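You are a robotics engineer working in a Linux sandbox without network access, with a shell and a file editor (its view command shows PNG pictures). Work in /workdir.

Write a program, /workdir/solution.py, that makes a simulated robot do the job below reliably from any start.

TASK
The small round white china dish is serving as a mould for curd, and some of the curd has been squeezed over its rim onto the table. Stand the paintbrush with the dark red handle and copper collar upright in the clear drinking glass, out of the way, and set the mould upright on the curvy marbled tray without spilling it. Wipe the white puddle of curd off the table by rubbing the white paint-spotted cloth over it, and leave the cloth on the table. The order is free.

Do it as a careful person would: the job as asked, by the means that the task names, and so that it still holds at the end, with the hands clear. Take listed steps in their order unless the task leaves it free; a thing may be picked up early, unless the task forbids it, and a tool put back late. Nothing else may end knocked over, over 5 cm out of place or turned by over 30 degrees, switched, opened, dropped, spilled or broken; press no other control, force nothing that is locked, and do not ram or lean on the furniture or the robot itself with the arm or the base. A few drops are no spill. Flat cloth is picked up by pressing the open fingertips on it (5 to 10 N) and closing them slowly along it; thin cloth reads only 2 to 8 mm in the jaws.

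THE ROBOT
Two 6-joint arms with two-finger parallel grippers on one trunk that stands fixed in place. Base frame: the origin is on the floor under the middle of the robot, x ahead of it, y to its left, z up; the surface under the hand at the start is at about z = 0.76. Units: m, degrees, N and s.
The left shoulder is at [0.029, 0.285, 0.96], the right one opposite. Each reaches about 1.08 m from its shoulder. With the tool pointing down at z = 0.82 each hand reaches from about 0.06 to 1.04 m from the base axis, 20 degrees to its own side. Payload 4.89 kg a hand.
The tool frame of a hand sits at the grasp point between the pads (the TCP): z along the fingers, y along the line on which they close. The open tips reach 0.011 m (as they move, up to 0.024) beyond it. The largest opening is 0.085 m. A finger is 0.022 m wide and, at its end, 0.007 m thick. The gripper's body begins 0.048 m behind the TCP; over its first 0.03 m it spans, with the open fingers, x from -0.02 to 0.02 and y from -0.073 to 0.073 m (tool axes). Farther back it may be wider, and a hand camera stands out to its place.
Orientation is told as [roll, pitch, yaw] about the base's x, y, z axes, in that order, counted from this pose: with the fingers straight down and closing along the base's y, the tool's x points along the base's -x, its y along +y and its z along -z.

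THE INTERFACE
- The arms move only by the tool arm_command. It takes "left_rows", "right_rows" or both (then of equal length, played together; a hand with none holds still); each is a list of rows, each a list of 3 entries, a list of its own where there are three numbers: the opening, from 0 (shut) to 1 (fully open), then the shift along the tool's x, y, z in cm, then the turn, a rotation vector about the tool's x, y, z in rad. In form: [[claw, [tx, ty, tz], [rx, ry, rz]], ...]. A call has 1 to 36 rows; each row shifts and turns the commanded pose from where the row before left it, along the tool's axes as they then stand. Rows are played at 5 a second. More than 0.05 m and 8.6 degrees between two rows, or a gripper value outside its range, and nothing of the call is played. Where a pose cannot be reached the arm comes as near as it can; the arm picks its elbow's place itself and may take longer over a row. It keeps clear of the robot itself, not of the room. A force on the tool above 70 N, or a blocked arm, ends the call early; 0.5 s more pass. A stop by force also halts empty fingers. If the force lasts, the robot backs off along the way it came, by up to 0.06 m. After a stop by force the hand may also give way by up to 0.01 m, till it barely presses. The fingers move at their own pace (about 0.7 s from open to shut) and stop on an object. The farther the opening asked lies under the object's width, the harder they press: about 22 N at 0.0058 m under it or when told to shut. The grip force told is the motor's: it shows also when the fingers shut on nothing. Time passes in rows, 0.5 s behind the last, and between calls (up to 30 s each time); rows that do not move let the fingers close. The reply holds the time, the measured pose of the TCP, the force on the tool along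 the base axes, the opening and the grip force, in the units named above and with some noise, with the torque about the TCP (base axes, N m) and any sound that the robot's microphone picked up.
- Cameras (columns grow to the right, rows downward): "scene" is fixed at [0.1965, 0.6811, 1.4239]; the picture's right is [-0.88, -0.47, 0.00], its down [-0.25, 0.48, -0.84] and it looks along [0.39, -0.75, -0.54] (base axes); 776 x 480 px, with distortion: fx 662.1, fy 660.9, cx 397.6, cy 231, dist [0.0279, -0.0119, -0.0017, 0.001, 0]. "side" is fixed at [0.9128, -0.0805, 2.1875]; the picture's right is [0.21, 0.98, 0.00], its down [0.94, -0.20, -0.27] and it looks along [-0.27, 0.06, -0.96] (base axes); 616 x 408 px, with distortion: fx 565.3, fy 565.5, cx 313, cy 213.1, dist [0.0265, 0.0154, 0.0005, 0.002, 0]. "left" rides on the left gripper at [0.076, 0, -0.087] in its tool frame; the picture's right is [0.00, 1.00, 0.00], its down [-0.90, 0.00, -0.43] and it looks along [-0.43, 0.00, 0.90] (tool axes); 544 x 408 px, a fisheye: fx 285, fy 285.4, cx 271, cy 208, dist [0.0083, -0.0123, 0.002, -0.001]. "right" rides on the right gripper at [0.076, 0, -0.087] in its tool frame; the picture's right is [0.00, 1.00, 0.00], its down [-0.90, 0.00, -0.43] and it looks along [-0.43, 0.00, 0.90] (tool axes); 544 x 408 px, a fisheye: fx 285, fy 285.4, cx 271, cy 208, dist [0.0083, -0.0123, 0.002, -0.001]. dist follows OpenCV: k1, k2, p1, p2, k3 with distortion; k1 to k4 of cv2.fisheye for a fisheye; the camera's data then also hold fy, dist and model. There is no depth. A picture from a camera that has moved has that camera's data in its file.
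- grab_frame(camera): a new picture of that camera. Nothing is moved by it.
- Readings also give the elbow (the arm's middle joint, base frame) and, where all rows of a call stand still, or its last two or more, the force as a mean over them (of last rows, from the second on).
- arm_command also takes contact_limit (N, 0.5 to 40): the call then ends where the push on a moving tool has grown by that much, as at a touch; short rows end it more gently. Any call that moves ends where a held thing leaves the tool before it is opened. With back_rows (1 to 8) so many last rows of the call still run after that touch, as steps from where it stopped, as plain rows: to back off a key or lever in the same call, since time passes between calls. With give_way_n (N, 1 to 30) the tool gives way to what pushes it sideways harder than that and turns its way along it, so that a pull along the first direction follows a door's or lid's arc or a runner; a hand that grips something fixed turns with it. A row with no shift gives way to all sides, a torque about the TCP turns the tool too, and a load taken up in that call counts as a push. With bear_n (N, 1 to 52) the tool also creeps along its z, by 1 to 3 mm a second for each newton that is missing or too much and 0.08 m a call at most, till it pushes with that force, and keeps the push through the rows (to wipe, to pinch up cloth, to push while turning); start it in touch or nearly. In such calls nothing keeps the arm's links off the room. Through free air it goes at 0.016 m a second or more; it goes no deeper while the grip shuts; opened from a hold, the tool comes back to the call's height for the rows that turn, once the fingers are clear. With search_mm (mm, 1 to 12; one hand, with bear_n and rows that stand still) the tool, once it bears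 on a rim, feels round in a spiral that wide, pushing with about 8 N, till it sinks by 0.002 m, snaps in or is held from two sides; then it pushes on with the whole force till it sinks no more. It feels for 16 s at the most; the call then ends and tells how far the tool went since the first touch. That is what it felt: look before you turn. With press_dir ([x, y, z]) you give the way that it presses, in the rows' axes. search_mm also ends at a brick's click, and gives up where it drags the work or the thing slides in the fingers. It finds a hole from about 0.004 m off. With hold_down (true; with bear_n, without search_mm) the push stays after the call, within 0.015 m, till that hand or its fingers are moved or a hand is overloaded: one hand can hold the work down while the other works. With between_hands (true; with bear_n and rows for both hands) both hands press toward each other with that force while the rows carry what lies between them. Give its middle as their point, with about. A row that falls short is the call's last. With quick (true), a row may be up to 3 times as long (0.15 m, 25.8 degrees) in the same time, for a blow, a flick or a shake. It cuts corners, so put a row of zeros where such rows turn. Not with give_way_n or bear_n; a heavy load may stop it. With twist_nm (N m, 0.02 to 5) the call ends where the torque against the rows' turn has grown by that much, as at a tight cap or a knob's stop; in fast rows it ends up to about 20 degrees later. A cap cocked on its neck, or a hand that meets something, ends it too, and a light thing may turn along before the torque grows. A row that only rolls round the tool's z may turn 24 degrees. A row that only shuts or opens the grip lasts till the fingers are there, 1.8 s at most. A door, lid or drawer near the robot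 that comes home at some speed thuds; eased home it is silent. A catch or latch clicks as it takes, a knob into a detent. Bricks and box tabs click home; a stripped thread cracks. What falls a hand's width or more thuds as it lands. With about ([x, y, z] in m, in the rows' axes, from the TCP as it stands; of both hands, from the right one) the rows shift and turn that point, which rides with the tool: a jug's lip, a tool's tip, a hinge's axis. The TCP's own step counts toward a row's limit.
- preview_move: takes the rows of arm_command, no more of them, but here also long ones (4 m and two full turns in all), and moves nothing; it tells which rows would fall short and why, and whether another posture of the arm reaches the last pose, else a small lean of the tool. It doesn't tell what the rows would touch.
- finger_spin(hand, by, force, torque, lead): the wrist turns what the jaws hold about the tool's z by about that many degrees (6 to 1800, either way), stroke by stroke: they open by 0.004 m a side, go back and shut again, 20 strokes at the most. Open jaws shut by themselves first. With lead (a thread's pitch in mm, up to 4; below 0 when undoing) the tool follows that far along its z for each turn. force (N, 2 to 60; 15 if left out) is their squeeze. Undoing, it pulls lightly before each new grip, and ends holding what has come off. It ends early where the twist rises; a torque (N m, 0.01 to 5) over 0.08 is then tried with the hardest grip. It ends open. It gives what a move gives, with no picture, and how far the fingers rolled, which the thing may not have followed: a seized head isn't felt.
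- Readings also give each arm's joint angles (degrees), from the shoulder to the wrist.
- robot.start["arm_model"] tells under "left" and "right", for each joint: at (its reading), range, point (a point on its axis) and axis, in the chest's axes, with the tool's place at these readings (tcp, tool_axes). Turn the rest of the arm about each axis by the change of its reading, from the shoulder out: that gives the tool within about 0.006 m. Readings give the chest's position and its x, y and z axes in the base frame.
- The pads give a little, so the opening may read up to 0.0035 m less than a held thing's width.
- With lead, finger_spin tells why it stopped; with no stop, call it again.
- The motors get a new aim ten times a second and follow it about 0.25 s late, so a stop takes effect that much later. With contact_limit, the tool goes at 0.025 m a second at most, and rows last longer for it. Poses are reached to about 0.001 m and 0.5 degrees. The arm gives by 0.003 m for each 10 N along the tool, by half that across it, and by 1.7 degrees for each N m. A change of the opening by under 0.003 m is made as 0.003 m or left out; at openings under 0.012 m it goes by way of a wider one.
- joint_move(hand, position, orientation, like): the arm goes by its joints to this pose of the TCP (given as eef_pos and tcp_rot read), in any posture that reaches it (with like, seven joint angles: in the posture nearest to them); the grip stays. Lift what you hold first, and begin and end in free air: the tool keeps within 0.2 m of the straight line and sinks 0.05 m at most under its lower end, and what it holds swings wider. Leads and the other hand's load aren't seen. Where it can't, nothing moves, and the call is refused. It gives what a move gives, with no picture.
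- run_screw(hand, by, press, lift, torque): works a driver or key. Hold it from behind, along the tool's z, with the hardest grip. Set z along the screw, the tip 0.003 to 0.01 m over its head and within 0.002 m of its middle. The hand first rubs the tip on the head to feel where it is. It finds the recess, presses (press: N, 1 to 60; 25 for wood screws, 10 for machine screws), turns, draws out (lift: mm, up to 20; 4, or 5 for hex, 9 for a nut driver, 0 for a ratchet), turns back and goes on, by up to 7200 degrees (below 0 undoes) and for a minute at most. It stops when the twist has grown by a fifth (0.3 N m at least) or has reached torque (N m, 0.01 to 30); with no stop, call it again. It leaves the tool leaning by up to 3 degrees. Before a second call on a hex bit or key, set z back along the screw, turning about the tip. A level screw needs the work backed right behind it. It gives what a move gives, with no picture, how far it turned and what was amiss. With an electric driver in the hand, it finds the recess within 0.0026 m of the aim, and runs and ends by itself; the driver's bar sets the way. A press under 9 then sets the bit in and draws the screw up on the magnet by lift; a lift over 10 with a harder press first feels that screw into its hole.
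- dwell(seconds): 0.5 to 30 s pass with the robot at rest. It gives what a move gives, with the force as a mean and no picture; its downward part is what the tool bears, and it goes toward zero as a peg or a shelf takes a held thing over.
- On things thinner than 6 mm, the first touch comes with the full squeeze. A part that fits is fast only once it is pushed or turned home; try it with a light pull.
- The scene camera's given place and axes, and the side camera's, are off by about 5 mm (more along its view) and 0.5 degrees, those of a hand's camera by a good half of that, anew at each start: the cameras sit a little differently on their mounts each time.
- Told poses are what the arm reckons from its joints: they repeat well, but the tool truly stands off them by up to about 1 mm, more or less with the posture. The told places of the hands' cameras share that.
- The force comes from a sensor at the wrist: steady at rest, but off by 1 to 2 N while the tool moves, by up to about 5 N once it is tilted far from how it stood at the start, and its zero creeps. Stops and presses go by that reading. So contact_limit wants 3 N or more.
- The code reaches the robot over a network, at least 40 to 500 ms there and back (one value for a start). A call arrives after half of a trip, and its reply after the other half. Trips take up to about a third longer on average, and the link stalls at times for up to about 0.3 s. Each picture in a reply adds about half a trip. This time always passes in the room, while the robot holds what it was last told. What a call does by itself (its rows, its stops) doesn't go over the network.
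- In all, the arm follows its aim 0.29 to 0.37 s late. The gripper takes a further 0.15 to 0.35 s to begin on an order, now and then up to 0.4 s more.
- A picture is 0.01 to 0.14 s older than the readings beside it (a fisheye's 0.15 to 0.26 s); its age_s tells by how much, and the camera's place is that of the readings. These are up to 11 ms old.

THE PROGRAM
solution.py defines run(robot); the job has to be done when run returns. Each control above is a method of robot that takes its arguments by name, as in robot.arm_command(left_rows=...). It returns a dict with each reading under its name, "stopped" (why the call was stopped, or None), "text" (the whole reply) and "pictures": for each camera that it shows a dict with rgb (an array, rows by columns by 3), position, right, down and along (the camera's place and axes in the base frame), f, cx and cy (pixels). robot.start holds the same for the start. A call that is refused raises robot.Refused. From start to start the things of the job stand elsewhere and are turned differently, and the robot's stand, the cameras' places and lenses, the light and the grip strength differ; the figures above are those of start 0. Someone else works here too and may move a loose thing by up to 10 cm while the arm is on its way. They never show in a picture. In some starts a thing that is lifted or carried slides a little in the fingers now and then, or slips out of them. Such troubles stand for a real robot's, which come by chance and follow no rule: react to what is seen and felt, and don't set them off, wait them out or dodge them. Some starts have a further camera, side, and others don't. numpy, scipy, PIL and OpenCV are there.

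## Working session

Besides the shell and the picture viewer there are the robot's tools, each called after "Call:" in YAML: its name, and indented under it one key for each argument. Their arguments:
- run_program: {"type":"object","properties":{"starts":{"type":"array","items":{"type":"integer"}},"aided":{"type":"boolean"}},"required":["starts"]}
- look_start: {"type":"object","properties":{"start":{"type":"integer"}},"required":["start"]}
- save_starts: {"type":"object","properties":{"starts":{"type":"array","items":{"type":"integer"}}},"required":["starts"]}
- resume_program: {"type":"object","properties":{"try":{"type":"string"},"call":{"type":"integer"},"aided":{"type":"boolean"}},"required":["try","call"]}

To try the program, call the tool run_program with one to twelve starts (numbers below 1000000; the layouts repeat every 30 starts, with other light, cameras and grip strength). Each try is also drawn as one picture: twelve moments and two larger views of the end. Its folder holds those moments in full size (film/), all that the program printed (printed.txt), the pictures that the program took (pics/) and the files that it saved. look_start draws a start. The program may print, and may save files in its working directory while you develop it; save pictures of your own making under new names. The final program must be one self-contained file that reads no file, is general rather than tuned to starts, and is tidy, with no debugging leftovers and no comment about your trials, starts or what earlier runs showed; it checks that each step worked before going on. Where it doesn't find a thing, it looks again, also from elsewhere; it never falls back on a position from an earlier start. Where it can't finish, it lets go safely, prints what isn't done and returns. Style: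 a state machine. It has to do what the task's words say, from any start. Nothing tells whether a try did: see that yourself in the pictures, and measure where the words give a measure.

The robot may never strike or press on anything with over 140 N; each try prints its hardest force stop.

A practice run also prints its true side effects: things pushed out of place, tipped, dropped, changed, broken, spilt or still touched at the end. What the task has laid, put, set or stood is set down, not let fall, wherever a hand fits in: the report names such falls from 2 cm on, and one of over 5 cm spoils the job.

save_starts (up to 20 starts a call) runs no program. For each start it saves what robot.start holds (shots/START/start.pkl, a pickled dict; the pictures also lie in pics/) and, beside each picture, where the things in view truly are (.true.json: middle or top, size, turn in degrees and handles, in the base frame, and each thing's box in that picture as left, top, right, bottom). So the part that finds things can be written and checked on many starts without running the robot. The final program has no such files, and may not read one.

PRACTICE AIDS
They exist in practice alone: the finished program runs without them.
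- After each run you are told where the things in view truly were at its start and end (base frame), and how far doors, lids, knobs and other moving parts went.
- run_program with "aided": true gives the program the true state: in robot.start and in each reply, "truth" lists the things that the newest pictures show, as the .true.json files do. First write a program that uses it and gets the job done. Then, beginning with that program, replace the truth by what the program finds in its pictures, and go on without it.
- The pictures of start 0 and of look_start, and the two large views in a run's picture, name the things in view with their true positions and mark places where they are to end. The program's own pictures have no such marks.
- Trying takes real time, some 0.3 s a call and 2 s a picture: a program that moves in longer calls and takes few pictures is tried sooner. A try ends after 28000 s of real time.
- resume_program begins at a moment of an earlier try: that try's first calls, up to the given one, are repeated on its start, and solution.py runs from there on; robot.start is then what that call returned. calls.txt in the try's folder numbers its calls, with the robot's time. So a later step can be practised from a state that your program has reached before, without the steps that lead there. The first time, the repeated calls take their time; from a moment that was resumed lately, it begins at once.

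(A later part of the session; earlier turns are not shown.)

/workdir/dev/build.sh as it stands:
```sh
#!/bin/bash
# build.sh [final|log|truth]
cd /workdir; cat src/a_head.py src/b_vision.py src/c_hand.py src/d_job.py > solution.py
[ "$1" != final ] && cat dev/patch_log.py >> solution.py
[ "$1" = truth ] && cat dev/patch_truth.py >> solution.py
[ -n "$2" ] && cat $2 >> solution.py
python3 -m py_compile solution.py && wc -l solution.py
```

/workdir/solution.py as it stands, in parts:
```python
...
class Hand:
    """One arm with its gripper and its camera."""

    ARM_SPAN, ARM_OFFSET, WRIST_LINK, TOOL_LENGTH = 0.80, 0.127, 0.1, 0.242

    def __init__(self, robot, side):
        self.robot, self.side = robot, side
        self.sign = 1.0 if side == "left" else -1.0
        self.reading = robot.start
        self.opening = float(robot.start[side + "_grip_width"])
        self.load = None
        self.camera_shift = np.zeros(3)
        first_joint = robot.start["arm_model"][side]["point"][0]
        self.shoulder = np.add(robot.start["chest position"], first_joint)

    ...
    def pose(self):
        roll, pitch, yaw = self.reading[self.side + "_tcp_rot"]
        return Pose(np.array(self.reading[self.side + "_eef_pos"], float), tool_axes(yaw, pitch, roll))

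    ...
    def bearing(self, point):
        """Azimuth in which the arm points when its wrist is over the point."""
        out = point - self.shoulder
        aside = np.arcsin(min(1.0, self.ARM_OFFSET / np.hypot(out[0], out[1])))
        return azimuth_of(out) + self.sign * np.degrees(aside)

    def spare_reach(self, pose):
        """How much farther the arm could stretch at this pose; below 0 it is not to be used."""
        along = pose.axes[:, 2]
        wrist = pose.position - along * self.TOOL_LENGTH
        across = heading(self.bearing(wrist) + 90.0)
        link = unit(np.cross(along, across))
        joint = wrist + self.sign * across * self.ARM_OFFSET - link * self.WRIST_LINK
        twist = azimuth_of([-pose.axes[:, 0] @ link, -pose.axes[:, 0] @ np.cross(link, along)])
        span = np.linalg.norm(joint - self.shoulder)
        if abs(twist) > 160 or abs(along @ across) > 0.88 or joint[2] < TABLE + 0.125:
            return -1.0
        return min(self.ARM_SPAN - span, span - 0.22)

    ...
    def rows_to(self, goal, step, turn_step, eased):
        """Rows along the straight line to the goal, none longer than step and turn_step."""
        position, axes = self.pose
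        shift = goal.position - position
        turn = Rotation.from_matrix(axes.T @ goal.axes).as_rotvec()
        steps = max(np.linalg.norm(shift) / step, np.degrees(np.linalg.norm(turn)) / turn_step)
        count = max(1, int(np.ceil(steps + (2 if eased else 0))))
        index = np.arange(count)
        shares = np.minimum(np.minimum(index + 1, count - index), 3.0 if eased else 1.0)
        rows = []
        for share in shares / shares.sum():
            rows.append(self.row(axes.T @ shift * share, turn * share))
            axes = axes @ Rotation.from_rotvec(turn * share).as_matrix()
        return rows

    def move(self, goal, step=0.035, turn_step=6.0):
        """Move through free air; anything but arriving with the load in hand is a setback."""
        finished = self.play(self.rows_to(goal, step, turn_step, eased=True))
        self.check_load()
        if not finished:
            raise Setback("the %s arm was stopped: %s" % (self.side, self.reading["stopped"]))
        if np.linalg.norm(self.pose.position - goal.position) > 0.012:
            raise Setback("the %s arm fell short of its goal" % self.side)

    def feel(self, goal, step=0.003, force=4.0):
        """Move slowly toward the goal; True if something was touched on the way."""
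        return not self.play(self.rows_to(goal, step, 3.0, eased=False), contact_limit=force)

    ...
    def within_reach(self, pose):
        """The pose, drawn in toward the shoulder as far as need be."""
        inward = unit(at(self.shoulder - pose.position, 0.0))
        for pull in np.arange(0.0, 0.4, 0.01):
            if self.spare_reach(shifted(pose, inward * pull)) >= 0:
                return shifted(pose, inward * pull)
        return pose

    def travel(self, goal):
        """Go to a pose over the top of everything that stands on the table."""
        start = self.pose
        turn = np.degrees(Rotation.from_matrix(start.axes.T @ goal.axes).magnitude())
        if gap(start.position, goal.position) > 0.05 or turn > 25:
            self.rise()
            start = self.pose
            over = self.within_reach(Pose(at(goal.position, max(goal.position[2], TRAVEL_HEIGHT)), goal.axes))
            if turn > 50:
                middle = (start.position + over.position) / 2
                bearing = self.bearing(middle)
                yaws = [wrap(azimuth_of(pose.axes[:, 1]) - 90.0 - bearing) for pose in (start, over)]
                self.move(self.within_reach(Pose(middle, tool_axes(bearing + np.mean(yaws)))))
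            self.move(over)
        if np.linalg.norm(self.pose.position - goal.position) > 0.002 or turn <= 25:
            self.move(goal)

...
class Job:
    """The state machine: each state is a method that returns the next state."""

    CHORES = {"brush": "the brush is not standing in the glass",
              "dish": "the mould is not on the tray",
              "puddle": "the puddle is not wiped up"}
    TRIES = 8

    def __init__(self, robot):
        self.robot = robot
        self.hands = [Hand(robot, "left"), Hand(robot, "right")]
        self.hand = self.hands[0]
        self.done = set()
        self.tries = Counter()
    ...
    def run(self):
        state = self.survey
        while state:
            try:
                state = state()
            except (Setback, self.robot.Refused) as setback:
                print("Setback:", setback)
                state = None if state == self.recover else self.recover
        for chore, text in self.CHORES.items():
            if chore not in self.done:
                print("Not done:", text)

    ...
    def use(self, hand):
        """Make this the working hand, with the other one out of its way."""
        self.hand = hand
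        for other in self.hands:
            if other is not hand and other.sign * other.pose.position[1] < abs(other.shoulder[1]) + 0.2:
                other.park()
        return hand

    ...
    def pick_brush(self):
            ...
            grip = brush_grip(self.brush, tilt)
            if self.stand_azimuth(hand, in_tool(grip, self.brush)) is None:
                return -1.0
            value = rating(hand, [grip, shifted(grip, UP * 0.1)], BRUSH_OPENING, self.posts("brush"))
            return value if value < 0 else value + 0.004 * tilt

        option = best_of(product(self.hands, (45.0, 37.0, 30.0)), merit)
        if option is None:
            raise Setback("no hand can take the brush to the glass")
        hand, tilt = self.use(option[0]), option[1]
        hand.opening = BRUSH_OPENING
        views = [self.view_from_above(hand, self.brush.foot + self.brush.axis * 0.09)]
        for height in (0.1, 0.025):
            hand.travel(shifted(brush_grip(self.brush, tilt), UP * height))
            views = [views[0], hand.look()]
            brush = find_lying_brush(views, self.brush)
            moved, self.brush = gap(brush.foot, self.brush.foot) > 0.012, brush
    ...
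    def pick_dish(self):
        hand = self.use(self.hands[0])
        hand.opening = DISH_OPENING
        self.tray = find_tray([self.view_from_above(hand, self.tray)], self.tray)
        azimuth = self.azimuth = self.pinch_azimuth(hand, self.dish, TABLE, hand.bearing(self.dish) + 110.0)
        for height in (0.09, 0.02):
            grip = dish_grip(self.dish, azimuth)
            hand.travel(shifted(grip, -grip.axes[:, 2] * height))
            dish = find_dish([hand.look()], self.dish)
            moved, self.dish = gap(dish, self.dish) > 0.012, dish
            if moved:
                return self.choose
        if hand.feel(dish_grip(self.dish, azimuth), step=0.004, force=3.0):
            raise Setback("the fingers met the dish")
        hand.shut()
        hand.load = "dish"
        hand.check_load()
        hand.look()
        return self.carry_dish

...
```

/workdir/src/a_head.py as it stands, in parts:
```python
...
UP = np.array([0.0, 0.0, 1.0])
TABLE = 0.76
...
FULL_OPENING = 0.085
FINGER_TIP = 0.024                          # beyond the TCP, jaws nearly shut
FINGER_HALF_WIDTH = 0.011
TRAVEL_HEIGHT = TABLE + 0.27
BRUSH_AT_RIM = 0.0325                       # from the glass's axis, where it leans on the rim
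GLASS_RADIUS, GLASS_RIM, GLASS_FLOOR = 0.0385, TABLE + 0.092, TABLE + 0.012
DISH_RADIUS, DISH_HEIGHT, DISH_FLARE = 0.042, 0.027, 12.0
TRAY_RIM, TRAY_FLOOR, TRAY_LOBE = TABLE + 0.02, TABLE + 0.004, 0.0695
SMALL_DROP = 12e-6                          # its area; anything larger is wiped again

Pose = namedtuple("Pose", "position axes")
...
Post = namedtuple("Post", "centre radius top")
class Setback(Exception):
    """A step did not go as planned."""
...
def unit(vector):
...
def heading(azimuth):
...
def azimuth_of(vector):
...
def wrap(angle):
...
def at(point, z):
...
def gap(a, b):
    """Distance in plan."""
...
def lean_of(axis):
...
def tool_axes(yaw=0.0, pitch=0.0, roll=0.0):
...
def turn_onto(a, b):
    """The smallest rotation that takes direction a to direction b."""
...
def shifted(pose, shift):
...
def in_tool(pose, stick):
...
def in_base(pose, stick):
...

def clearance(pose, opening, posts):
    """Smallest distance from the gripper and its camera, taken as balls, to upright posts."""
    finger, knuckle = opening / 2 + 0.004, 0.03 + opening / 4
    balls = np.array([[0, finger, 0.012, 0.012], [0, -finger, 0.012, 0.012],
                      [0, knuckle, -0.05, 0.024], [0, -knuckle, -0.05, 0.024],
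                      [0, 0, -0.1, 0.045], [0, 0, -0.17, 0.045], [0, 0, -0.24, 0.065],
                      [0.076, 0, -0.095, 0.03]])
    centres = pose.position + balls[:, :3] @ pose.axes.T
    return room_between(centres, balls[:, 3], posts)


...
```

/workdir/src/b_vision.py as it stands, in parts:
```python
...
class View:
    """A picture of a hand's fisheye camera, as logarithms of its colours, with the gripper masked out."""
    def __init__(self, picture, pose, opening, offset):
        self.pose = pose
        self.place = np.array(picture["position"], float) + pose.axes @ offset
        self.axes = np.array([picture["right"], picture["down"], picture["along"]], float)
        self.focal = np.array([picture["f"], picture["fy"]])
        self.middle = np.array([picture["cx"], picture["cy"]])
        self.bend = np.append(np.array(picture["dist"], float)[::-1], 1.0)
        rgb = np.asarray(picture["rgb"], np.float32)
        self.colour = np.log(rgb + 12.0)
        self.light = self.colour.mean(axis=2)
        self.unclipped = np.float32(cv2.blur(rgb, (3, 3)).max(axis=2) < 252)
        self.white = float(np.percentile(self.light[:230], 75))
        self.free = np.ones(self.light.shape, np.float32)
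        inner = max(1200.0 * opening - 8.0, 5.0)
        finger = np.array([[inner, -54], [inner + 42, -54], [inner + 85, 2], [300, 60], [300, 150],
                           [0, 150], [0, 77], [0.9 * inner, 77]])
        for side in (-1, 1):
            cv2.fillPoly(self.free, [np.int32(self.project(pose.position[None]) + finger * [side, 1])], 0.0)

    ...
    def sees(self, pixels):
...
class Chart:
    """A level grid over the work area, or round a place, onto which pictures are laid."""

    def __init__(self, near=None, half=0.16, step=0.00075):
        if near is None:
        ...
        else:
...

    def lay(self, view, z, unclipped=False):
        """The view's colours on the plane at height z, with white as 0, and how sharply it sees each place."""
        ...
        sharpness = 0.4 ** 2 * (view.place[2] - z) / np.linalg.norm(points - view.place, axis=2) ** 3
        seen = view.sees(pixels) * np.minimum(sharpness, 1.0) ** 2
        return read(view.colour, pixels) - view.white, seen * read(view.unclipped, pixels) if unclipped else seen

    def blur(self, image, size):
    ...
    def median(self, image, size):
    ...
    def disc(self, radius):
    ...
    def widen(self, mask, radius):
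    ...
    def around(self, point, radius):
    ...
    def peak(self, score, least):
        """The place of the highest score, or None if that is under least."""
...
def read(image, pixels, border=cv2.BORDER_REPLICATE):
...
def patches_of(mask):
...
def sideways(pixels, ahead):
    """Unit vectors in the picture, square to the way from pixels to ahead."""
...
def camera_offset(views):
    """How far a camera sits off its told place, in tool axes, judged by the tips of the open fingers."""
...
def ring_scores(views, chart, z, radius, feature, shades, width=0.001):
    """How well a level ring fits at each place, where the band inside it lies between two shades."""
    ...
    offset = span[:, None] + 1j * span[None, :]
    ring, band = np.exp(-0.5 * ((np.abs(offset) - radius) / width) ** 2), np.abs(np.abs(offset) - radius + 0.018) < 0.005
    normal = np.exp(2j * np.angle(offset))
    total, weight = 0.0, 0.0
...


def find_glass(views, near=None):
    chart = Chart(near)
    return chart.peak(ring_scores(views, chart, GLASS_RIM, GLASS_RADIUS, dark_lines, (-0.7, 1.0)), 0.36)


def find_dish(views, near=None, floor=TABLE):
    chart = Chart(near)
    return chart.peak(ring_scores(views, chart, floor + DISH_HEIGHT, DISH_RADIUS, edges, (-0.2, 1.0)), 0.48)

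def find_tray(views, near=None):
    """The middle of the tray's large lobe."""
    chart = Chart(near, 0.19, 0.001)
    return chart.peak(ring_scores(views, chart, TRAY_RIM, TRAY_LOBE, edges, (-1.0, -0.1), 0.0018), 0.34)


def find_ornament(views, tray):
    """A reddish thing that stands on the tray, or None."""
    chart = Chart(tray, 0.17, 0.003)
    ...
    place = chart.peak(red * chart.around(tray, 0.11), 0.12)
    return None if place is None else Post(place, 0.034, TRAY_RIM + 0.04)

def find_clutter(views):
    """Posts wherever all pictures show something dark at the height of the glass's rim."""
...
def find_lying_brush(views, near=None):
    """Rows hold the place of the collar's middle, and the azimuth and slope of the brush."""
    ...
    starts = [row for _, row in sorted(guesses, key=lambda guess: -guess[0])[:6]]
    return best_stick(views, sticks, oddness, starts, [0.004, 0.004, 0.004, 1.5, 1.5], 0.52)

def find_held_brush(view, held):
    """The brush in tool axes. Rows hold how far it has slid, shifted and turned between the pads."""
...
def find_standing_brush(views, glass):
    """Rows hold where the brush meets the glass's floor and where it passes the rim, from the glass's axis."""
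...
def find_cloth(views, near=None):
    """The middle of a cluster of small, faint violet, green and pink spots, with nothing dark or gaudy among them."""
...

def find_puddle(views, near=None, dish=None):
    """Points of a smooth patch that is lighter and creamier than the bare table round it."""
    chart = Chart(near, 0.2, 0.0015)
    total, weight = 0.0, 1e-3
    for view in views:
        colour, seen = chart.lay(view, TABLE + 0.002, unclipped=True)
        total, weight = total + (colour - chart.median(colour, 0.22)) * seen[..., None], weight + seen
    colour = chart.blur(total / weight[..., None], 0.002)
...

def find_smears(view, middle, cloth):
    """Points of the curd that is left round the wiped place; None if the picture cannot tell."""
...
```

```bash
cd /workdir && python3 - <<'E'
s=open('src/b_vision.py').read()
s=s.replace('''    return chart.peak(ring_scores(views, chart, GLASS_RIM, GLASS_RADIUS, dark_lines, (-0.7, 1.0)), 0.36)
''','''    scores = ring_scores(views, chart, GLASS_RIM, GLASS_RADIUS, dark_lines, (-0.7, 1.0))
    return chart.peak(scores, 0.45 if near is None else 0.36)
''')
s=s.replace("edges, (-0.2, 1.0)), 0.48)","edges, (-0.2, 1.0)), 0.51)")
s=s.replace('''    return chart.peak(ring_scores(views, chart, TRAY_RIM, TRAY_LOBE, edges, (-1.0, -0.1), 0.0018), 0.34)
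''','''    scores = ring_scores(views, chart, TRAY_RIM, TRAY_LOBE, edges, (-1.0, -0.1), 0.0018)
    return chart.peak(scores, 0.33 if near is None else 0.39)
''')
s=s.replace('''    ring, band = np.exp(-0.5 * ((np.abs(offset) - radius) / width) ** 2), np.abs(np.abs(offset) - radius + 0.018) < 0.005
''','''    outside = np.abs(offset) - radius
    ring, band = np.exp(-0.5 * (outside / width) ** 2), np.abs(outside + 0.018) < 0.005
''')
s=s.replace('''"""A reddish thing that stands on the tray, or None."""''','''"""A post for the reddish thing that stands on the tray, if there is one."""''')
s=s.replace("return None if place is None else Post(place, 0.034, TRAY_RIM + 0.04)","return [] if place is None else [Post(place, 0.034, TRAY_RIM + 0.04)]")
s=s.replace("[0.004, 0.004, 0.004, 1.5, 1.5], 0.52)","[0.004, 0.004, 0.004, 1.5, 1.5], 0.56)")
s=s.replace('''def find_puddle(views, near=None, dish=None):
    """Points of a smooth patch that is lighter and creamier than the bare table round it."""
    chart = Chart(near, 0.2, 0.0015)
''','''def find_puddle(views, dish):
    """Points of a smooth patch, other than the dish, that is lighter and creamier than the bare table round it."""
    chart = Chart()
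''')
s=s.replace('''        colour, seen = chart.lay(view, TABLE + 0.002, unclipped=True)
''','''        colour, seen = chart.lay(view, TABLE + 0.002)
        seen *= colour.max(axis=2) < view.glare
''')
s=s.replace('''        self.unclipped = np.float32(cv2.blur(rgb, (3, 3)).max(axis=2) < 252)
        self.white = float(np.percentile(self.light[:230], 75))
''','''        self.white = float(np.percentile(self.light[:230], 75))
        self.glare = np.log(252 + 12.0) - self.white
''')
s=s.replace("def lay(self, view, z, unclipped=False):","def lay(self, view, z):")
s=s.replace('''        seen = view.sees(pixels) * np.minimum(sharpness, 1.0) ** 2
        return read(view.colour, pixels) - view.white, seen * read(view.unclipped, pixels) if unclipped else seen
''','''        return read(view.colour, pixels) - view.white, view.sees(pixels) * np.minimum(sharpness, 1.0) ** 2
''')
a=s.index('def find_smears')
s=s[:a]+'''def find_smears(view, middle, posts):
    """The patches of curd, as points, that are left between the posts; None if the picture cannot tell."""
    chart = Chart(middle, 0.18)
    colour, seen = chart.lay(view, TABLE + 0.001)
    if np.mean(((seen > 0) & (colour.min(axis=2) < view.glare))[chart.around(middle, 0.1)]) < 0.8:
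        return None
    colour = chart.blur(colour, 0.0008)
    light, blue = colour.mean(axis=2), colour[..., 2] - colour[..., 1]
    foreign = (light < -0.6) | (blue - np.median(blue) > 0.08) | (seen == 0)
    bare = ~chart.widen(ndimage.binary_opening(foreign, chart.disc(0.001)), 0.012) & chart.around(middle, 0.16)
    for post in posts:
        bare &= ~chart.around(post.centre, post.radius + 0.04)
    relief = np.abs(light - chart.median(light, 0.03))
    marks = bare & (relief > max(0.03, 7.0 * np.median(relief)))
    smears = [chart.grid[patch & marks] for patch in patches_of(chart.widen(marks, 0.008))]
    return [smear for smear in smears if len(smear) * chart.step ** 2 > SMALL_DROP]


'''
open('src/b_vision.py','w').write(s)

s=open('src/a_head.py').read()
s=s.replace("SMALL_DROP = 12e-6                          # its area; anything larger is wiped again","CLOTH_RADIUS, CLOTH_THICKNESS = 0.085, 0.005\nSMALL_DROP = 1e-4                           # its area, shadow included; anything larger is wiped again")
a=s.index('def clearance')
s=s[:a]+'''def gripper_balls(pose, opening):
    """Rows of centre and radius for balls that fill out the gripper and its camera."""
    finger, knuckle = opening / 2 + 0.004, 0.03 + opening / 4
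    balls = np.array([[0, finger, 0.012, 0.012], [0, -finger, 0.012, 0.012],
                      [0, knuckle, -0.05, 0.024], [0, -knuckle, -0.05, 0.024],
                      [0, 0, -0.1, 0.045], [0, 0, -0.17, 0.045], [0, 0, -0.24, 0.065],
                      [0.076, 0, -0.095, 0.03]])
    balls[:, :3] = pose.position + balls[:, :3] @ pose.axes.T
    return balls


def clearance(balls, posts):
    """Smallest distance from each set of balls to upright posts."""
    x, y, radius, top = np.array([[*post.centre[:2], post.radius, post.top] for post in posts]).reshape(-1, 4).T
    beside = np.hypot(balls[..., :1] - x, balls[..., 1:2] - y) - radius
    distance = np.hypot(np.maximum(beside, 0.0), np.maximum(balls[..., 2:3] - top, 0.0)) - balls[..., 3:]
    return distance.min(axis=(-2, -1), initial=1.0)


'''
open('src/a_head.py','w').write(s)
E
cat > src/c_hand.py <<'E'
# ---------------------------------------------------------------- the arms

class Hand:
    """One arm with its gripper and its camera."""

    ARM_SPAN, ARM_OFFSET, WRIST_LINK, TOOL_LENGTH = 0.80, 0.127, 0.1, 0.242
    LENS = np.array([0.076, 0.0, -0.087])

    def __init__(self, robot, side):
        self.robot, self.side = robot, side
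        self.sign = 1.0 if side == "left" else -1.0
        self.shoulder = np.add(robot.start["chest position"], robot.start["arm_model"][side]["point"][0])
        self.reading = robot.start
        self.opening = self.width
        self.lens_offset = np.zeros(3)
        self.load, self.trail = None, []    # what it holds, and the poses since it took that

    @property
    def pose(self):
        roll, pitch, yaw = self.reading[self.side + "_tcp_rot"]
        return Pose(np.array(self.reading[self.side + "_eef_pos"], float), tool_axes(yaw, pitch, roll))

    @property
    def width(self):
        return self.reading[self.side + "_grip_width"]

    # -- reach

    def bearing(self, point):
        """Azimuth in which the arm points when its wrist is over the point."""
        aside = np.arcsin(min(1.0, self.ARM_OFFSET / gap(point, self.shoulder)))
        return azimuth_of(point - self.shoulder) + self.sign * np.degrees(aside)

    def spare_reach(self, pose):
        """How much farther the arm could stretch at this pose; below 0 it is not to be used."""
        along = pose.axes[:, 2]
        wrist = pose.position - along * self.TOOL_LENGTH
        across = heading(self.bearing(wrist) + 90.0)
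        link = unit(np.cross(along, across))
        joint = wrist + self.sign * across * self.ARM_OFFSET - link * self.WRIST_LINK
        twist = azimuth_of([-pose.axes[:, 0] @ link, -pose.axes[:, 0] @ np.cross(link, along)])
        span = np.linalg.norm(joint - self.shoulder)
        if abs(twist) > 160 or abs(along @ across) > 0.88 or joint[2] < TABLE + 0.125:
            return -1.0
        return min(self.ARM_SPAN - span, span - 0.22)

    def within_reach(self, pose):
        """The pose, drawn in toward the shoulder as far as need be."""
        inward = unit(at(self.shoulder - pose.position, 0.0))
        poses = (shifted(pose, inward * pull) for pull in np.arange(0.0, 0.4, 0.01))
        return next((nearer for nearer in poses if self.spare_reach(nearer) >= 0), pose)

    def viewpoint(self, point, height, slant, turn):
        """A pose from which the camera sees the point past the fingers, at more of a slant where reach is short."""
        azimuth = self.bearing(point) + turn
        for slant in np.arange(slant, 60.0, 5.0):
            axes = tool_axes(azimuth, 10.0 - slant)
            lens = axes @ self.LENS
            back = np.tan(np.radians(slant)) * (height + lens[2] - point[2])
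            pose = Pose(at(point - heading(azimuth) * back - lens, height), axes)
            if self.spare_reach(pose) >= 0:
                break
        return self.within_reach(pose)

    # -- rows

    def row(self, shift=(0, 0, 0), turn=(0, 0, 0)):
        return [min(1.0, self.opening / FULL_OPENING), [100.0 * float(s) for s in shift], [float(t) for t in turn]]

    def rows_to(self, goal, step, turn_step, eased=True):
        """Rows along the straight line to the goal, none longer than step and turn_step."""
        position, axes = self.pose
        shift = goal.position - position
        turn = Rotation.from_matrix(axes.T @ goal.axes).as_rotvec()
        steps = max(np.linalg.norm(shift) / step, np.degrees(np.linalg.norm(turn)) / turn_step)
        count = max(1, int(np.ceil(steps + (2 if eased else 0))))
        index = np.arange(count)
        shares = np.minimum(np.minimum(index + 1, count - index), 3.0 if eased else 1.0)
        rows = []
        for share in shares / shares.sum():
            rows.append(self.row(axes.T @ shift * share, turn * share))
            axes = axes @ Rotation.from_rotvec(turn * share).as_matrix()
        return rows

    def play(self, rows, **options):
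        """Play rows; True if they ran to their end. To lose the load is a setback."""
        for first in range(0, len(rows), 36):
            self.reading = self.robot.arm_command(**{self.side + "_rows": rows[first:first + 36]}, **options)
            if self.load and self.width < 0.0015:
                lost, self.load = self.load, None
                raise Setback("the %s is not in the fingers" % lost)
            if self.reading["stopped"]:
                return False
        return True

    # -- moves

    def move(self, goal, step=0.035, turn_step=6.0):
        """Move straight through free air."""
        if not self.play(self.rows_to(goal, step, turn_step)):
            raise Setback("the %s arm was stopped: %s" % (self.side, self.reading["stopped"]))
        if np.linalg.norm(self.pose.position - goal.position) > 0.012:
            raise Setback("the %s arm fell short of its goal" % self.side)
        self.trail.append(self.pose)

    def feel(self, goal, step=0.003, force=4.0):
        """Move slowly toward the goal; True if something was touched on the way."""
        return not self.play(self.rows_to(goal, step, 3.0, eased=False), contact_limit=force)

    def nudge(self, shift):
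        self.play([self.row(self.pose.axes.T @ shift), self.row(), self.row()])

    def withdraw(self, distance):
        self.move(shifted(self.pose, -self.pose.axes[:, 2] * distance), step=0.015)

    def rise(self):
        position, axes = self.pose
        if position[2] < TRAVEL_HEIGHT - 0.01:
            self.move(self.within_reach(Pose(at(position, TRAVEL_HEIGHT), axes)))

    def travel(self, goal):
        """Go to a pose over the top of everything that stands on the table."""
        turn = np.degrees(Rotation.from_matrix(self.pose.axes.T @ goal.axes).magnitude())
        if gap(self.pose.position, goal.position) > 0.03 or turn > 15:
            self.rise()
            over = self.within_reach(Pose(at(goal.position, max(goal.position[2], TRAVEL_HEIGHT)), goal.axes))
            if turn > 50:
                middle = (self.pose.position + over.position) / 2
                twists = [wrap(azimuth_of(pose.axes[:, 1]) - 90.0 - self.bearing(pose.position))
                          for pose in (self.pose, over)]
                self.move(self.within_reach(Pose(middle, tool_axes(self.bearing(middle) + np.mean(twists)))))
            if np.linalg.norm(over.position - goal.position) > 0.002:
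                self.move(over)
        self.move(goal)

    def park(self):
        self.travel(Pose(self.shoulder + [0.36, self.sign * 0.22, 0.17], tool_axes(self.sign * 20.0)))

    # -- the grip

    def take(self, load):
        self.opening = 0.0
        self.play([self.row()])
        self.load, self.trail = load, [self.pose]
        self.play([self.row()] * 2)

    def pinch_up(self):
        """Press the open fingertips on what lies under them and close them slowly along it."""
        for _ in range(6):
            rows = [self.row()] * 3
            for self.opening in np.append(np.arange(min(self.width, self.opening), 0.0, -0.0042), [0.0] * 4):
                rows.append(self.row())
            if self.play(rows, bear_n=7.0):
                break
            self.opening = self.width

    def release(self, *openings):
        self.load = None
        for self.opening in openings:
            self.play([self.row()] * 4)

    def put_back(self):
        """Retrace the way since the grasp as far as it goes, then set the load down and let go."""
        way = [shifted(self.trail[0], UP * 0.012)] + self.trail[1:]
        while way and self.play(self.rows_to(way.pop(), 0.018, 3.0)):
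            continue
        self.feel(Pose(at(self.pose.position, TABLE), self.pose.axes), force=3.0)
        self.release(self.width + 0.02)

    # -- the camera

    def look(self):
        self.play([self.row()] * 2)
        picture = self.robot.grab_frame(camera=self.side)["pictures"][self.side]
        return View(picture, self.pose, self.width, self.lens_offset)

    def scan(self, poses):
        """Views from these poses, which also serve to find how the camera sits on its mount."""
        self.opening = FULL_OPENING
        views = []
        for pose in poses:
            self.travel(self.within_reach(pose))
            views.append(self.look())
        error = camera_offset(views)
        self.lens_offset += error
        for view in views:
            view.place += view.pose.axes @ error
        return views


E
cat > src/d_job.py <<'E'
# ---------------------------------------------------------------- planning

BRUSH_OPENING, REGRASP_OPENING, DISH_OPENING, CLOTH_OPENING = 0.034, 0.042, 0.026, 0.068
PINCH_DEPTH = 0.0105                        # the fingertips stay above the curd
CARRY_FLOOR = TRAY_RIM + 0.015              # the dish is carried low
UPRIGHT = 24.0                              # the most that the brush is left to lean

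# The hand faces the azimuth; the brush leans to that side of it, its handle at_rim from the glass's axis.
Stance = namedtuple("Stance", "azimuth side lean at_rim")


def brush_grip(brush, tilt):
    """Pose that takes a lying brush by the thick of its handle, the tool leaning by tilt over the bristles."""
    axes = turn_onto(unit(at(brush.axis, 0.0)), brush.axis) @ tool_axes(azimuth_of(brush.axis), tilt)
    position = brush.foot + brush.axis * 0.116 - axes[:, 2] * 0.014
    corner = FINGER_TIP * abs(axes[2, 2]) + FINGER_HALF_WIDTH * abs(axes[2, 0])
    return Pose(at(position, max(position[2], TABLE + corner)), axes)


def standing_grip(brush, azimuth, tilt):
    """Pose that takes a brush which leans in the glass."""
    axes = turn_onto(UP, brush.axis) @ tool_axes(azimuth, -tilt)
    return Pose(brush.foot + brush.axis * 0.125 - axes[:, 2] * 0.012, axes)


def standing_pose(held, glass, stance):
    """Pose in which the held brush stands on the glass's floor and rests on the rim, its foot near the same wall."""
    toward, slope = heading(stance.azimuth + stance.side), np.tan(np.radians(stance.lean))
    axes = tool_axes(stance.azimuth, -45.0)
    axes = turn_onto(UP, unit(UP + toward * slope)) @ turn_onto(axes @ held.axis, UP) @ axes
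    foot = at(glass, GLASS_FLOOR) + toward * (stance.at_rim - slope * (GLASS_RIM - GLASS_FLOOR))
    return Pose(foot - axes @ held.foot, axes)


def over_glass(held, glass, stance, height):
    """The standing pose, raised and taken off the rim."""
    return shifted(standing_pose(held, glass, stance._replace(at_rim=0.016)), UP * height)


def dish_grip(dish, floor, azimuth, facing):
    """Pose that pinches the dish's wall on the side of the azimuth; facing is 1 or -1."""
    axes = tool_axes(azimuth - 90.0 * facing, 0.0, -DISH_FLARE * facing)
    rim = at(dish, floor + DISH_HEIGHT) + heading(azimuth) * (DISH_RADIUS - 0.0015)
    return Pose(rim - axes[:, 2] * (FINGER_TIP - PINCH_DEPTH), axes)


def spiral(radius, pitch=0.006, step=0.008):
    """Steps of a path that winds outward to the radius and ends with a full circle."""
    path, angle = [np.zeros(3)], 0.0
    while angle < 360.0 * (radius / pitch + 1.0):
        reach = min(radius, 0.004 + pitch * angle / 360.0)
        path.append(heading(angle) * reach)
        angle += min(40.0, np.degrees(step / reach))
    return np.diff(path, axis=0)


def best_of(options, merit, purpose):
    """The option of the highest merit; a merit of minus infinity rules one out."""
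    options = list(options)
    merits = [merit(*option) for option in options]
    if max(merits) == -np.inf:
        raise Setback("there is no way to " + purpose)
    return options[int(np.argmax(merits))]


class Scene:
    """What is known of the things on the table; None stands for a thing that has to be looked for."""

    def __init__(self):
        self.glass = self.dish = self.tray = self.brush = self.cloth = self.curd = None
        self.cloth_home = self.wiped_place = None
        self.clutter, self.ornament = [], []

    def update(self, views):
        for name, find in (("glass", find_glass), ("dish", find_dish), ("tray", find_tray), ("cloth", find_cloth)):
            place = find(views)
            if place is not None:
                setattr(self, name, place)
        standing = None if self.glass is None else find_standing_brush(views, self.glass)
        self.brush = standing or find_lying_brush(views) or self.brush
        puddle = find_puddle(views, self.dish) if self.curd is None else None
        if puddle is not None:
            self.curd, self.wiped_place = [puddle], at(puddle.mean(axis=0), TABLE)
        if self.cloth_home is None:
            self.cloth_home = self.cloth
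        self.clutter = find_clutter(views)
        self.ornament = [] if self.tray is None else find_ornament(views, self.tray)

    def brush_stands(self):
        return self.brush is not None and lean_of(self.brush.axis) < 60.0

    def dish_on_tray(self):
        return self.dish is not None and self.tray is not None and gap(self.dish, self.tray) < 0.022

    def floor_under(self, place):
        if gap(place, self.tray) < TRAY_LOBE + 0.03:
            return TRAY_FLOOR if gap(place, self.tray) < 0.022 else (TRAY_FLOOR + TRAY_RIM) / 2
        on_cloth = self.cloth is not None and gap(place, self.cloth) < CLOTH_RADIUS + 0.02
        return TABLE + CLOTH_THICKNESS * on_cloth

    def posts(self, *but):
        posts = []
        if self.glass is not None and "glass" not in but:
            posts.append(Post(self.glass, GLASS_RADIUS + 0.002, GLASS_RIM))
        if self.dish is not None and "dish" not in but:
            posts.append(Post(self.dish, DISH_RADIUS, TRAY_FLOOR + DISH_HEIGHT))
        if self.brush is not None and "brush" not in but:
            points = self.brush.foot + np.outer(np.arange(0.01, 0.2, 0.03), self.brush.axis)
            posts += [Post(point, 0.012, point[2] + 0.004) for point in points]
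        return posts

    def room(self, balls, *but):
        """Merit of the room round sets of balls; what is only suspected to stand near lowers it."""
        sure = clearance(balls, self.posts(*but))
        if sure.min() < 0.004:
            return -np.inf
        suspected = [clearance(balls, posts) for posts in (self.clutter, self.ornament)]
        return sum(np.minimum(room, 0.04).min() + np.minimum(room, 0.04).mean() for room in [sure] + suspected)

    def rating(self, hand, poses, opening, *but):
        """Merit of a set of poses, by reach and room, with a liking for the left hand."""
        reach = min(hand.spare_reach(pose) for pose in poses)
        if reach < 0:
            return -np.inf
        balls = np.array([gripper_balls(pose, opening) for pose in poses])
        return min(reach, 0.04) + 0.02 * hand.sign + self.room(balls, *but)

    def stances(self, hand, held, at_rim):
        """Ways to stand the held brush with their merits: it stays best where it leans a little, sideways."""
        straight = azimuth_of(self.glass - hand.shoulder) + hand.sign * 7.0
        leans = ((90, 6, 0.0), (-90, 6, 0.0), (180, 6, 0.05), (180, 18, 0.15))
        for turn, (side, lean, drawback) in product(range(-40, 41, 10), leans):
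            stance = Stance(straight + turn, side, lean, at_rim)
            poses = [standing_pose(held, self.glass, stance), over_glass(held, self.glass, stance, 0.1)]
            yield self.rating(hand, poses, BRUSH_OPENING, "glass", "brush") - 0.0003 * abs(turn) - drawback, stance

    def dish_routes(self, hand, start, azimuth, facing):
        """Ways to carry the dish low to the tray, each by one place in between, with their merits."""
        grip = dish_grip(np.zeros(2), CARRY_FLOOR, azimuth, facing)
        balls = np.vstack([gripper_balls(grip, 0.01), [0.0, 0.0, CARRY_FLOOR + DISH_RADIUS, DISH_RADIUS]])
        start, goal = at(start, 0.0), at(self.tray, 0.0)
        for share, aside in product((0.2, 0.5), (0.0, 0.06, -0.06, 0.12, -0.12, 0.2, -0.2)):
            via = start + (goal - start) * share + np.cross(UP, unit(goal - start)) * aside
            if min(hand.spare_reach(shifted(grip, place)) for place in (start, via, goal)) >= 0:
                places = np.vstack([np.linspace(start, via, 10), np.linspace(via, goal, 16)])
                room = self.room(balls + np.pad(places, ((0, 0), (0, 1)))[:, None], "dish")
                yield room - 0.2 * (gap(start, via) + gap(via, goal)), via


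def top_merit(rated):
    return max((merit for merit, _ in rated), default=-np.inf)


def top_choice(rated, purpose):
    return best_of([(-np.inf, None), *rated], lambda merit, _: merit, purpose)[1]


# ---------------------------------------------------------------- the job

class Job:
    """The state machine: each state is a method that returns the next state."""

    CHORES = {"brush": "the brush is not standing in the glass",
              "dish": "the mould is not on the tray",
              "puddle": "the puddle is not wiped up"}
    TRIES, REGRASPS, WIPES, SETBACKS = 9, 6, 4, 20

    def __init__(self, robot):
        self.robot, self.scene = robot, Scene()
        self.hands = [Hand(robot, "left"), Hand(robot, "right")]
        self.hand = self.hands[0]
        self.done, self.count, self.misses = set(), Counter(), Counter()
        self.held = self.stance = self.pinch = None

    def run(self):
        state = self.survey
        while state:
            try:
                state = state()
            except (Setback, self.robot.Refused) as setback:
                print("Setback:", setback)
                self.count["setbacks"] += 1
                state = self.recover if self.count["setbacks"] < self.SETBACKS + 3 else None
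        for chore, text in self.CHORES.items():
            if chore not in self.done:
                print("Not done:", text)

    # -- helpers

    def use(self, hand):
        """Make this the working hand, with the other one out of its way."""
        self.hand = hand
        for other in self.hands:
            if other is not hand and other.sign * other.pose.position[1] < abs(other.shoulder[1]) + 0.2:
                other.park()
        return hand

    def look_at(self, point, height=TRAVEL_HEIGHT, slant=10.0, turn=0.0):
        hand = self.use(self.hand)
        pose = hand.viewpoint(point, height, slant, turn)
        if clearance(gripper_balls(pose, hand.opening), self.scene.posts() + self.scene.clutter) < 0.03:
            pose = hand.viewpoint(point, TRAVEL_HEIGHT, slant, turn)
        hand.travel(pose)
        return hand.look()

    def locate(self, name, find, near, height=TRAVEL_HEIGHT):
        """Look for a thing from above its last place, then from either side."""
        for slant, turn in ((10.0, 0.0), (25.0, 35.0), (25.0, -35.0)):
            found = find([self.look_at(near, height, slant, turn)], near)
            if found is not None:
                setattr(self.scene, name, found)
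                return found
        setattr(self.scene, name, None)
        self.hand = self.hand if self.hand.load else self.other_hand()
        raise Setback("the %s is not where it was" % name)

    def other_hand(self):
        return next(hand for hand in self.hands if hand is not self.hand)

    def still_there(self, name, seen, tolerance=0.012):
        """Take in a last look. A thing that has moved is not there; one that cannot be made out, only at first."""
        self.misses[name] = self.misses[name] + 1 if seen is None else 0
        if seen is None:
            return self.misses[name] > 1
        known = getattr(self.scene, name)
        setattr(self.scene, name, seen)
        return np.abs(np.subtract(seen, known)).reshape(-1, 3)[0, :2].max() < tolerance

    def best_stance(self):
        at_rim = BRUSH_AT_RIM + 0.002 + 0.001 * min(self.count["regrasps"], 2)
        return top_choice(self.scene.stances(self.hand, self.held, at_rim), "stand the brush")

    # -- states that steer

    def survey(self):
        """Look over the whole table with both hands, from other places each time."""
        shift = np.array([(0.0, 0.0, 0.04), (0.07, 0.07, 0.0), (-0.05, -0.07, 0.02)][self.count["surveys"] % 3])
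        self.count["surveys"] += 1
        views = []
        for hand in sorted(self.hands, key=lambda hand: hand.sign * hand.pose.position[1]):
            views += hand.scan([Pose(shift + [x, 0.165 * hand.sign - 0.035, TRAVEL_HEIGHT], tool_axes(0.0, pitch))
                                for x, pitch in ((0.4, 0.0), (0.62, 0.0), (0.8, -12.0))])
        self.scene.update(views)
        return self.choose

    def choose(self):
        scene = self.scene
        plans = (("brush", self.check_brush if scene.brush_stands() else self.pick_brush, scene.brush, scene.glass),
                 ("dish", self.check_dish if scene.dish_on_tray() else self.pick_dish, scene.dish, scene.tray),
                 ("puddle", self.pinch_cloth if scene.curd else self.check_table, scene.cloth, scene.curd))
        for chore, state, *needed in plans:
            if chore not in self.done and self.count[chore] < self.TRIES:
                missing = any(thing is None for thing in needed)
                self.count[chore] += 3 if missing else 1
                return self.survey if missing else state
        return self.finish if self.count["reviews"] else self.review

    def review(self):
        """What was done early is checked once more."""
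        self.count["reviews"] += 1
        for chore in self.done - {"puddle"}:
            self.done.remove(chore)
            del self.count[chore]
        return self.choose

    def recover(self):
        for hand in self.hands:
            if hand.load:
                hand.put_back()
            if hand.pose.position[2] < TABLE + 0.2:
                hand.withdraw(0.06)
            hand.rise()
        return self.survey if self.count["setbacks"] < self.SETBACKS else None

    def finish(self):
        for hand in self.hands:
            hand.rise()
        if "brush" in self.done and lean_of(self.scene.brush.axis) > UPRIGHT:
            print("The brush stands in the glass, but leans by %.0f degrees" % lean_of(self.scene.brush.axis))

    # -- the brush

    def pick_brush(self):
        scene = self.scene
        self.hand.opening = BRUSH_OPENING
        middle = scene.brush.foot + scene.brush.axis * 0.09
        brush = self.locate("brush", find_lying_brush, middle, TABLE + 0.17)

        def merit(hand, tilt):
            grip = brush_grip(brush, tilt)
            rating = scene.rating(hand, [grip, shifted(grip, UP * 0.1)], BRUSH_OPENING, "brush")
            return rating + top_merit(scene.stances(hand, in_tool(grip, brush), BRUSH_AT_RIM)) + 0.004 * tilt

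        hand, tilt = best_of(product(self.hands, (45.0, 37.0, 30.0, 22.0)), merit, "take the brush to the glass")
        self.use(hand).opening = BRUSH_OPENING
        hand.travel(shifted(brush_grip(brush, tilt), UP * 0.1))
        if not self.still_there("brush", find_lying_brush([hand.look()], middle)):
            return self.choose
        brush = scene.brush
        grip = brush_grip(brush, tilt)
        if hand.feel(shifted(grip, UP * 0.025), step=0.005):
            raise Setback("the hand met something above the brush")
        if not self.still_there("brush", find_lying_brush([hand.look()], middle), 0.02):
            return self.choose
        if hand.feel(grip, step=0.005):
            hand.nudge(UP * 0.001)
        self.held, scene.brush = in_tool(hand.pose, brush), None
        hand.take("brush")
        hand.move(shifted(hand.pose, UP * 0.05), step=0.015)
        self.held = find_held_brush(hand.look(), self.held) or self.held
        return self.carry_brush

    def carry_brush(self):
        scene, hand = self.scene, self.hand
        for _ in range(4):
            self.stance = self.best_stance()
            hand.travel(over_glass(self.held, scene.glass, self.stance, 0.1))
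            view = hand.look()
            self.held = find_held_brush(view, self.held) or self.held
            seen = find_glass([view], scene.glass)
            if self.still_there("glass", seen):
                return self.lower_brush
            if seen is None:
                self.locate("glass", find_glass, at(scene.glass, GLASS_RIM))
        raise Setback("the glass does not stay in its place")

    def lower_brush(self):
        scene, hand = self.scene, self.hand
        hand.move(over_glass(self.held, scene.glass, self.stance, 0.06), step=0.008, turn_step=3.0)
        view = hand.look()
        self.held = find_held_brush(view, self.held) or self.held
        if self.still_there("glass", find_glass([view], scene.glass)):
            return self.stand_brush
        self.count["lowerings"] += 1
        if self.count["lowerings"] > self.TRIES:
            raise Setback("the glass cannot be made out")
        hand.move(shifted(hand.pose, UP * 0.05), step=0.012)
        return self.carry_brush

    def stand_brush(self):
        scene, hand = self.scene, self.hand
        pose = standing_pose(self.held, scene.glass, self.stance)
        if hand.feel(over_glass(self.held, scene.glass, self.stance, 0.014), step=0.005, force=3.0):
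            raise Setback("the brush met something above the floor of the glass")
        hand.move(shifted(pose, UP * 0.006), step=0.005)
        hand.feel(shifted(pose, -UP * 0.02), step=0.001, force=3.0)
        hand.nudge(UP * 0.0005)
        scene.brush = in_base(hand.pose, self.held)
        hand.release(0.009, 0.014, 0.038)
        hand.withdraw(0.07)
        return self.check_brush

    def check_brush(self):
        scene = self.scene
        self.hand.opening = FULL_OPENING
        views = []
        for turn in (30.0, -30.0, 0.0):
            views.append(self.look_at(at(scene.glass, GLASS_RIM), slant=40.0, turn=turn))
            glass = find_glass(views, scene.glass) if len(views) > 1 else None
            scene.brush = None if glass is None else find_standing_brush(views, glass)
            if scene.brush:
                break
        else:
            raise Setback("the brush is not to be seen in the glass")
        scene.glass = glass
        if lean_of(scene.brush.axis) > UPRIGHT and self.count["regrasps"] < self.REGRASPS:
            return self.straighten_brush
        self.done.add("brush")
        return self.choose

    def straighten_brush(self):
        scene, brush = self.scene, self.scene.brush
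        self.count["regrasps"] += 1

        def grip_for(hand, turn, tilt):
            return standing_grip(brush, hand.bearing(scene.glass) + turn, tilt)

        def merit(hand, turn, tilt):
            grip = grip_for(hand, turn, tilt)
            rating = scene.rating(hand, [grip, shifted(grip, -grip.axes[:, 2] * 0.06)], REGRASP_OPENING, "brush")
            if rating == -np.inf or grip.axes[2, 2] > -0.38:
                return -np.inf
            rating += top_merit(scene.stances(hand, in_tool(grip, brush), BRUSH_AT_RIM))
            return rating - 0.001 * abs(tilt - 45.0) - 0.0003 * abs(turn)

        option = best_of(product(self.hands, range(-60, 61, 15), (60.0, 45.0, 36.0, 27.0)), merit, "straighten the brush")
        hand, grip = self.use(option[0]), grip_for(*option)
        hand.opening = REGRASP_OPENING
        hand.travel(shifted(grip, UP * 0.04 - grip.axes[:, 2] * 0.09))
        hand.move(shifted(grip, -grip.axes[:, 2] * 0.05), step=0.02)
        if not self.still_there("glass", find_glass([hand.look()], scene.glass)):
            hand.withdraw(0.04)
            return self.check_brush
        if hand.feel(grip, step=0.005, force=3.0):
            raise Setback("the hand met something at the glass")
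        self.held, scene.brush = in_tool(hand.pose, brush), None
        hand.take("brush")
        hand.move(shifted(hand.pose, brush.axis * 0.025 + UP * 0.004), step=0.005)
        self.stance = self.best_stance()
        return self.lower_brush

    # -- the dish

    def pick_dish(self):
        scene = self.scene
        self.hand.opening = FULL_OPENING
        self.locate("tray", find_tray, scene.tray)
        dish = self.locate("dish", lambda views, near: find_dish(views, near, scene.floor_under(near)), scene.dish)
        floor = scene.floor_under(dish)

        def merit(hand, azimuth, facing):
            ends = [dish_grip(place, z + up, azimuth, facing)
                    for (place, z), up in product(((dish, floor), (scene.tray, TRAY_FLOOR)), (0.0, 0.08))]
            rating = scene.rating(hand, ends, DISH_OPENING, "dish")
            rating -= 0.0002 * abs(wrap(azimuth - 90.0 * facing - hand.bearing(dish)))
            return rating if rating == -np.inf else rating + top_merit(scene.dish_routes(hand, dish, azimuth, facing))

        hand, *self.pinch = best_of(product(self.hands, range(0, 360, 20), (1, -1)), merit, "carry the dish to the tray")
        self.use(hand).opening = DISH_OPENING
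        for height in (0.09, 0.028):
            grip = dish_grip(scene.dish, floor, *self.pinch)
            hand.travel(shifted(grip, -grip.axes[:, 2] * height))
            if not self.still_there("dish", find_dish([hand.look()], scene.dish, floor)):
                return self.choose
        grip = dish_grip(scene.dish, floor, *self.pinch)
        hand.move(shifted(grip, -grip.axes[:, 2] * 0.02), step=0.008)
        if hand.feel(grip, step=0.004, force=3.0):
            raise Setback("the fingers met the dish")
        hand.take("dish")
        return self.carry_dish

    def carry_dish(self):
        scene, hand = self.scene, self.hand
        place, scene.dish = scene.dish, None
        hand.move(dish_grip(place, CARRY_FLOOR, *self.pinch), step=0.008)
        for _ in range(4):
            if gap(place, scene.tray) > 0.12:
                via = top_choice(scene.dish_routes(hand, place, *self.pinch), "carry the dish to the tray")
                hand.move(dish_grip(via, CARRY_FLOOR, *self.pinch), step=0.018)
            place = scene.tray
            hand.move(dish_grip(place, CARRY_FLOOR, *self.pinch), step=0.018)
            if self.still_there("tray", find_tray([hand.look()], scene.tray)):
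                return self.set_dish
            if self.misses["tray"]:
                break
        raise Setback("the tray is not under the dish")

    def set_dish(self):
        scene, hand = self.scene, self.hand
        hand.move(dish_grip(scene.tray, TRAY_RIM + 0.004, *self.pinch), step=0.008)
        standing = dish_grip(scene.tray, TRAY_FLOOR, *self.pinch)
        touched = hand.feel(shifted(standing, -UP * 0.012), step=0.002, force=3.0)
        if not touched or hand.pose.position[2] > standing.position[2] + 0.012:
            raise Setback("the dish did not come down on the floor of the tray")
        hand.release(0.018)
        hand.withdraw(0.09)
        scene.dish = scene.tray
        return self.check_dish

    def check_dish(self):
        scene = self.scene
        self.hand.opening = FULL_OPENING
        self.locate("dish", lambda views, near: find_dish(views, near, TRAY_FLOOR), scene.dish)
        self.locate("tray", find_tray, scene.tray)
        if scene.dish_on_tray():
            self.done.add("dish")
        return self.choose

    # -- the puddle

    def pinch_cloth(self):
        scene = self.scene
        self.hand.opening = CLOTH_OPENING
        places = (self.locate("cloth", find_cloth, scene.cloth), scene.wiped_place, scene.cloth_home)

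        def merit(hand, yaw):
            poses = [Pose(at(place, TABLE + up), tool_axes(yaw)) for place, up in product(places, (0.02, 0.15))]
            return scene.rating(hand, poses, CLOTH_OPENING) - 0.0002 * abs(yaw)

        hand, yaw = best_of(product(self.hands, range(-90, 91, 15)), merit, "take the cloth")
        self.use(hand).opening = CLOTH_OPENING
        hand.travel(Pose(at(scene.cloth, TABLE + 0.07), tool_axes(yaw)))
        if not self.still_there("cloth", find_cloth([hand.look()], scene.cloth), 0.025):
            return self.choose
        hand.move(Pose(at(scene.cloth, TABLE + 0.05), tool_axes(yaw)), step=0.012)
        if not hand.feel(shifted(hand.pose, -UP * 0.045), step=0.004, force=5.0):
            raise Setback("the fingers did not meet the cloth")
        hand.pinch_up()
        hand.take("cloth")
        return self.wipe

    def bring_cloth(self, place):
        """Lift the cloth clear, carry it to the place and lower it till it bears there."""
        hand = self.hand
        start, axes = hand.pose
        way = np.array([gripper_balls(Pose(point, axes), 0.0)
                        for point in np.linspace(at(start, TABLE + 0.05), at(place, TABLE + 0.05), 10)])
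        height = TABLE + 0.15 if clearance(way, self.scene.posts()).min() > 0.02 else TRAVEL_HEIGHT
        hand.move(Pose(at(start, height), axes), step=0.02)
        hand.move(Pose(at(place, height), axes), step=0.025)
        hand.move(Pose(at(place, TABLE + 0.06), axes), step=0.015)
        hand.feel(Pose(at(place, TABLE + 0.02), axes), step=0.004, force=4.0)

    def wipe(self):
        hand = self.hand
        for patch in self.scene.curd:
            middle = (patch.min(axis=0) + patch.max(axis=0)) / 2
            self.bring_cloth(middle)
            steps = spiral(np.linalg.norm(patch - middle, axis=1).max() + 0.01)
            if not hand.play([hand.row(hand.pose.axes.T @ step * [1, 1, 0]) for step in steps], bear_n=8.0):
                raise Setback("the rubbing was stopped: %s" % hand.reading["stopped"])
        self.count["wipes"] += 1
        self.scene.curd = []
        return self.lay_cloth

    def lay_cloth(self):
        scene, hand = self.scene, self.hand
        self.bring_cloth(scene.cloth_home)
        hand.release(CLOTH_OPENING)
        scene.cloth = scene.cloth_home
        hand.withdraw(0.1)
        return self.check_table

    def check_table(self):
        scene = self.scene
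        self.hand.opening = FULL_OPENING
        cloth = self.locate("cloth", find_cloth, scene.cloth)
        if gap(cloth, scene.wiped_place) < 0.14:
            return self.pinch_cloth
        for hand, turn in product((self.hand, self.other_hand()), (0.0, 40.0)):
            self.use(hand).opening = FULL_OPENING
            view = self.look_at(scene.wiped_place, TABLE + 0.23, turn=turn)
            smears = find_smears(view, scene.wiped_place, scene.posts() + [Post(cloth, CLOTH_RADIUS, TABLE)])
            if smears is not None:
                break
        else:
            raise Setback("the wiped place cannot be made out")
        scene.curd = smears
        if not smears:
            self.done.add("puddle")
        elif self.count["wipes"] >= self.WIPES:
            self.count["puddle"] = self.TRIES
        return self.choose


def run(robot):
    Job(robot).run()
E
dev/build.sh log && python3 -m pyflakes solution.py 2>/dev/null | head; python3 dev/t_pud.py 2>&1 | tail -3
```

```text
1261 solution.py
    o=name[-2:]+' P '+g(find_puddle(V,None,c('dish')))+' l '+g(find_puddle(V[::2],None,c('dish')))+' r '+g(find_puddle(V[1::2],None,c('dish')))
                        ~~~~~~~~~~~^^^^^^^^^^^^^^^^^^
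TypeError: find_puddle() takes 2 positional arguments but 3 were given
```

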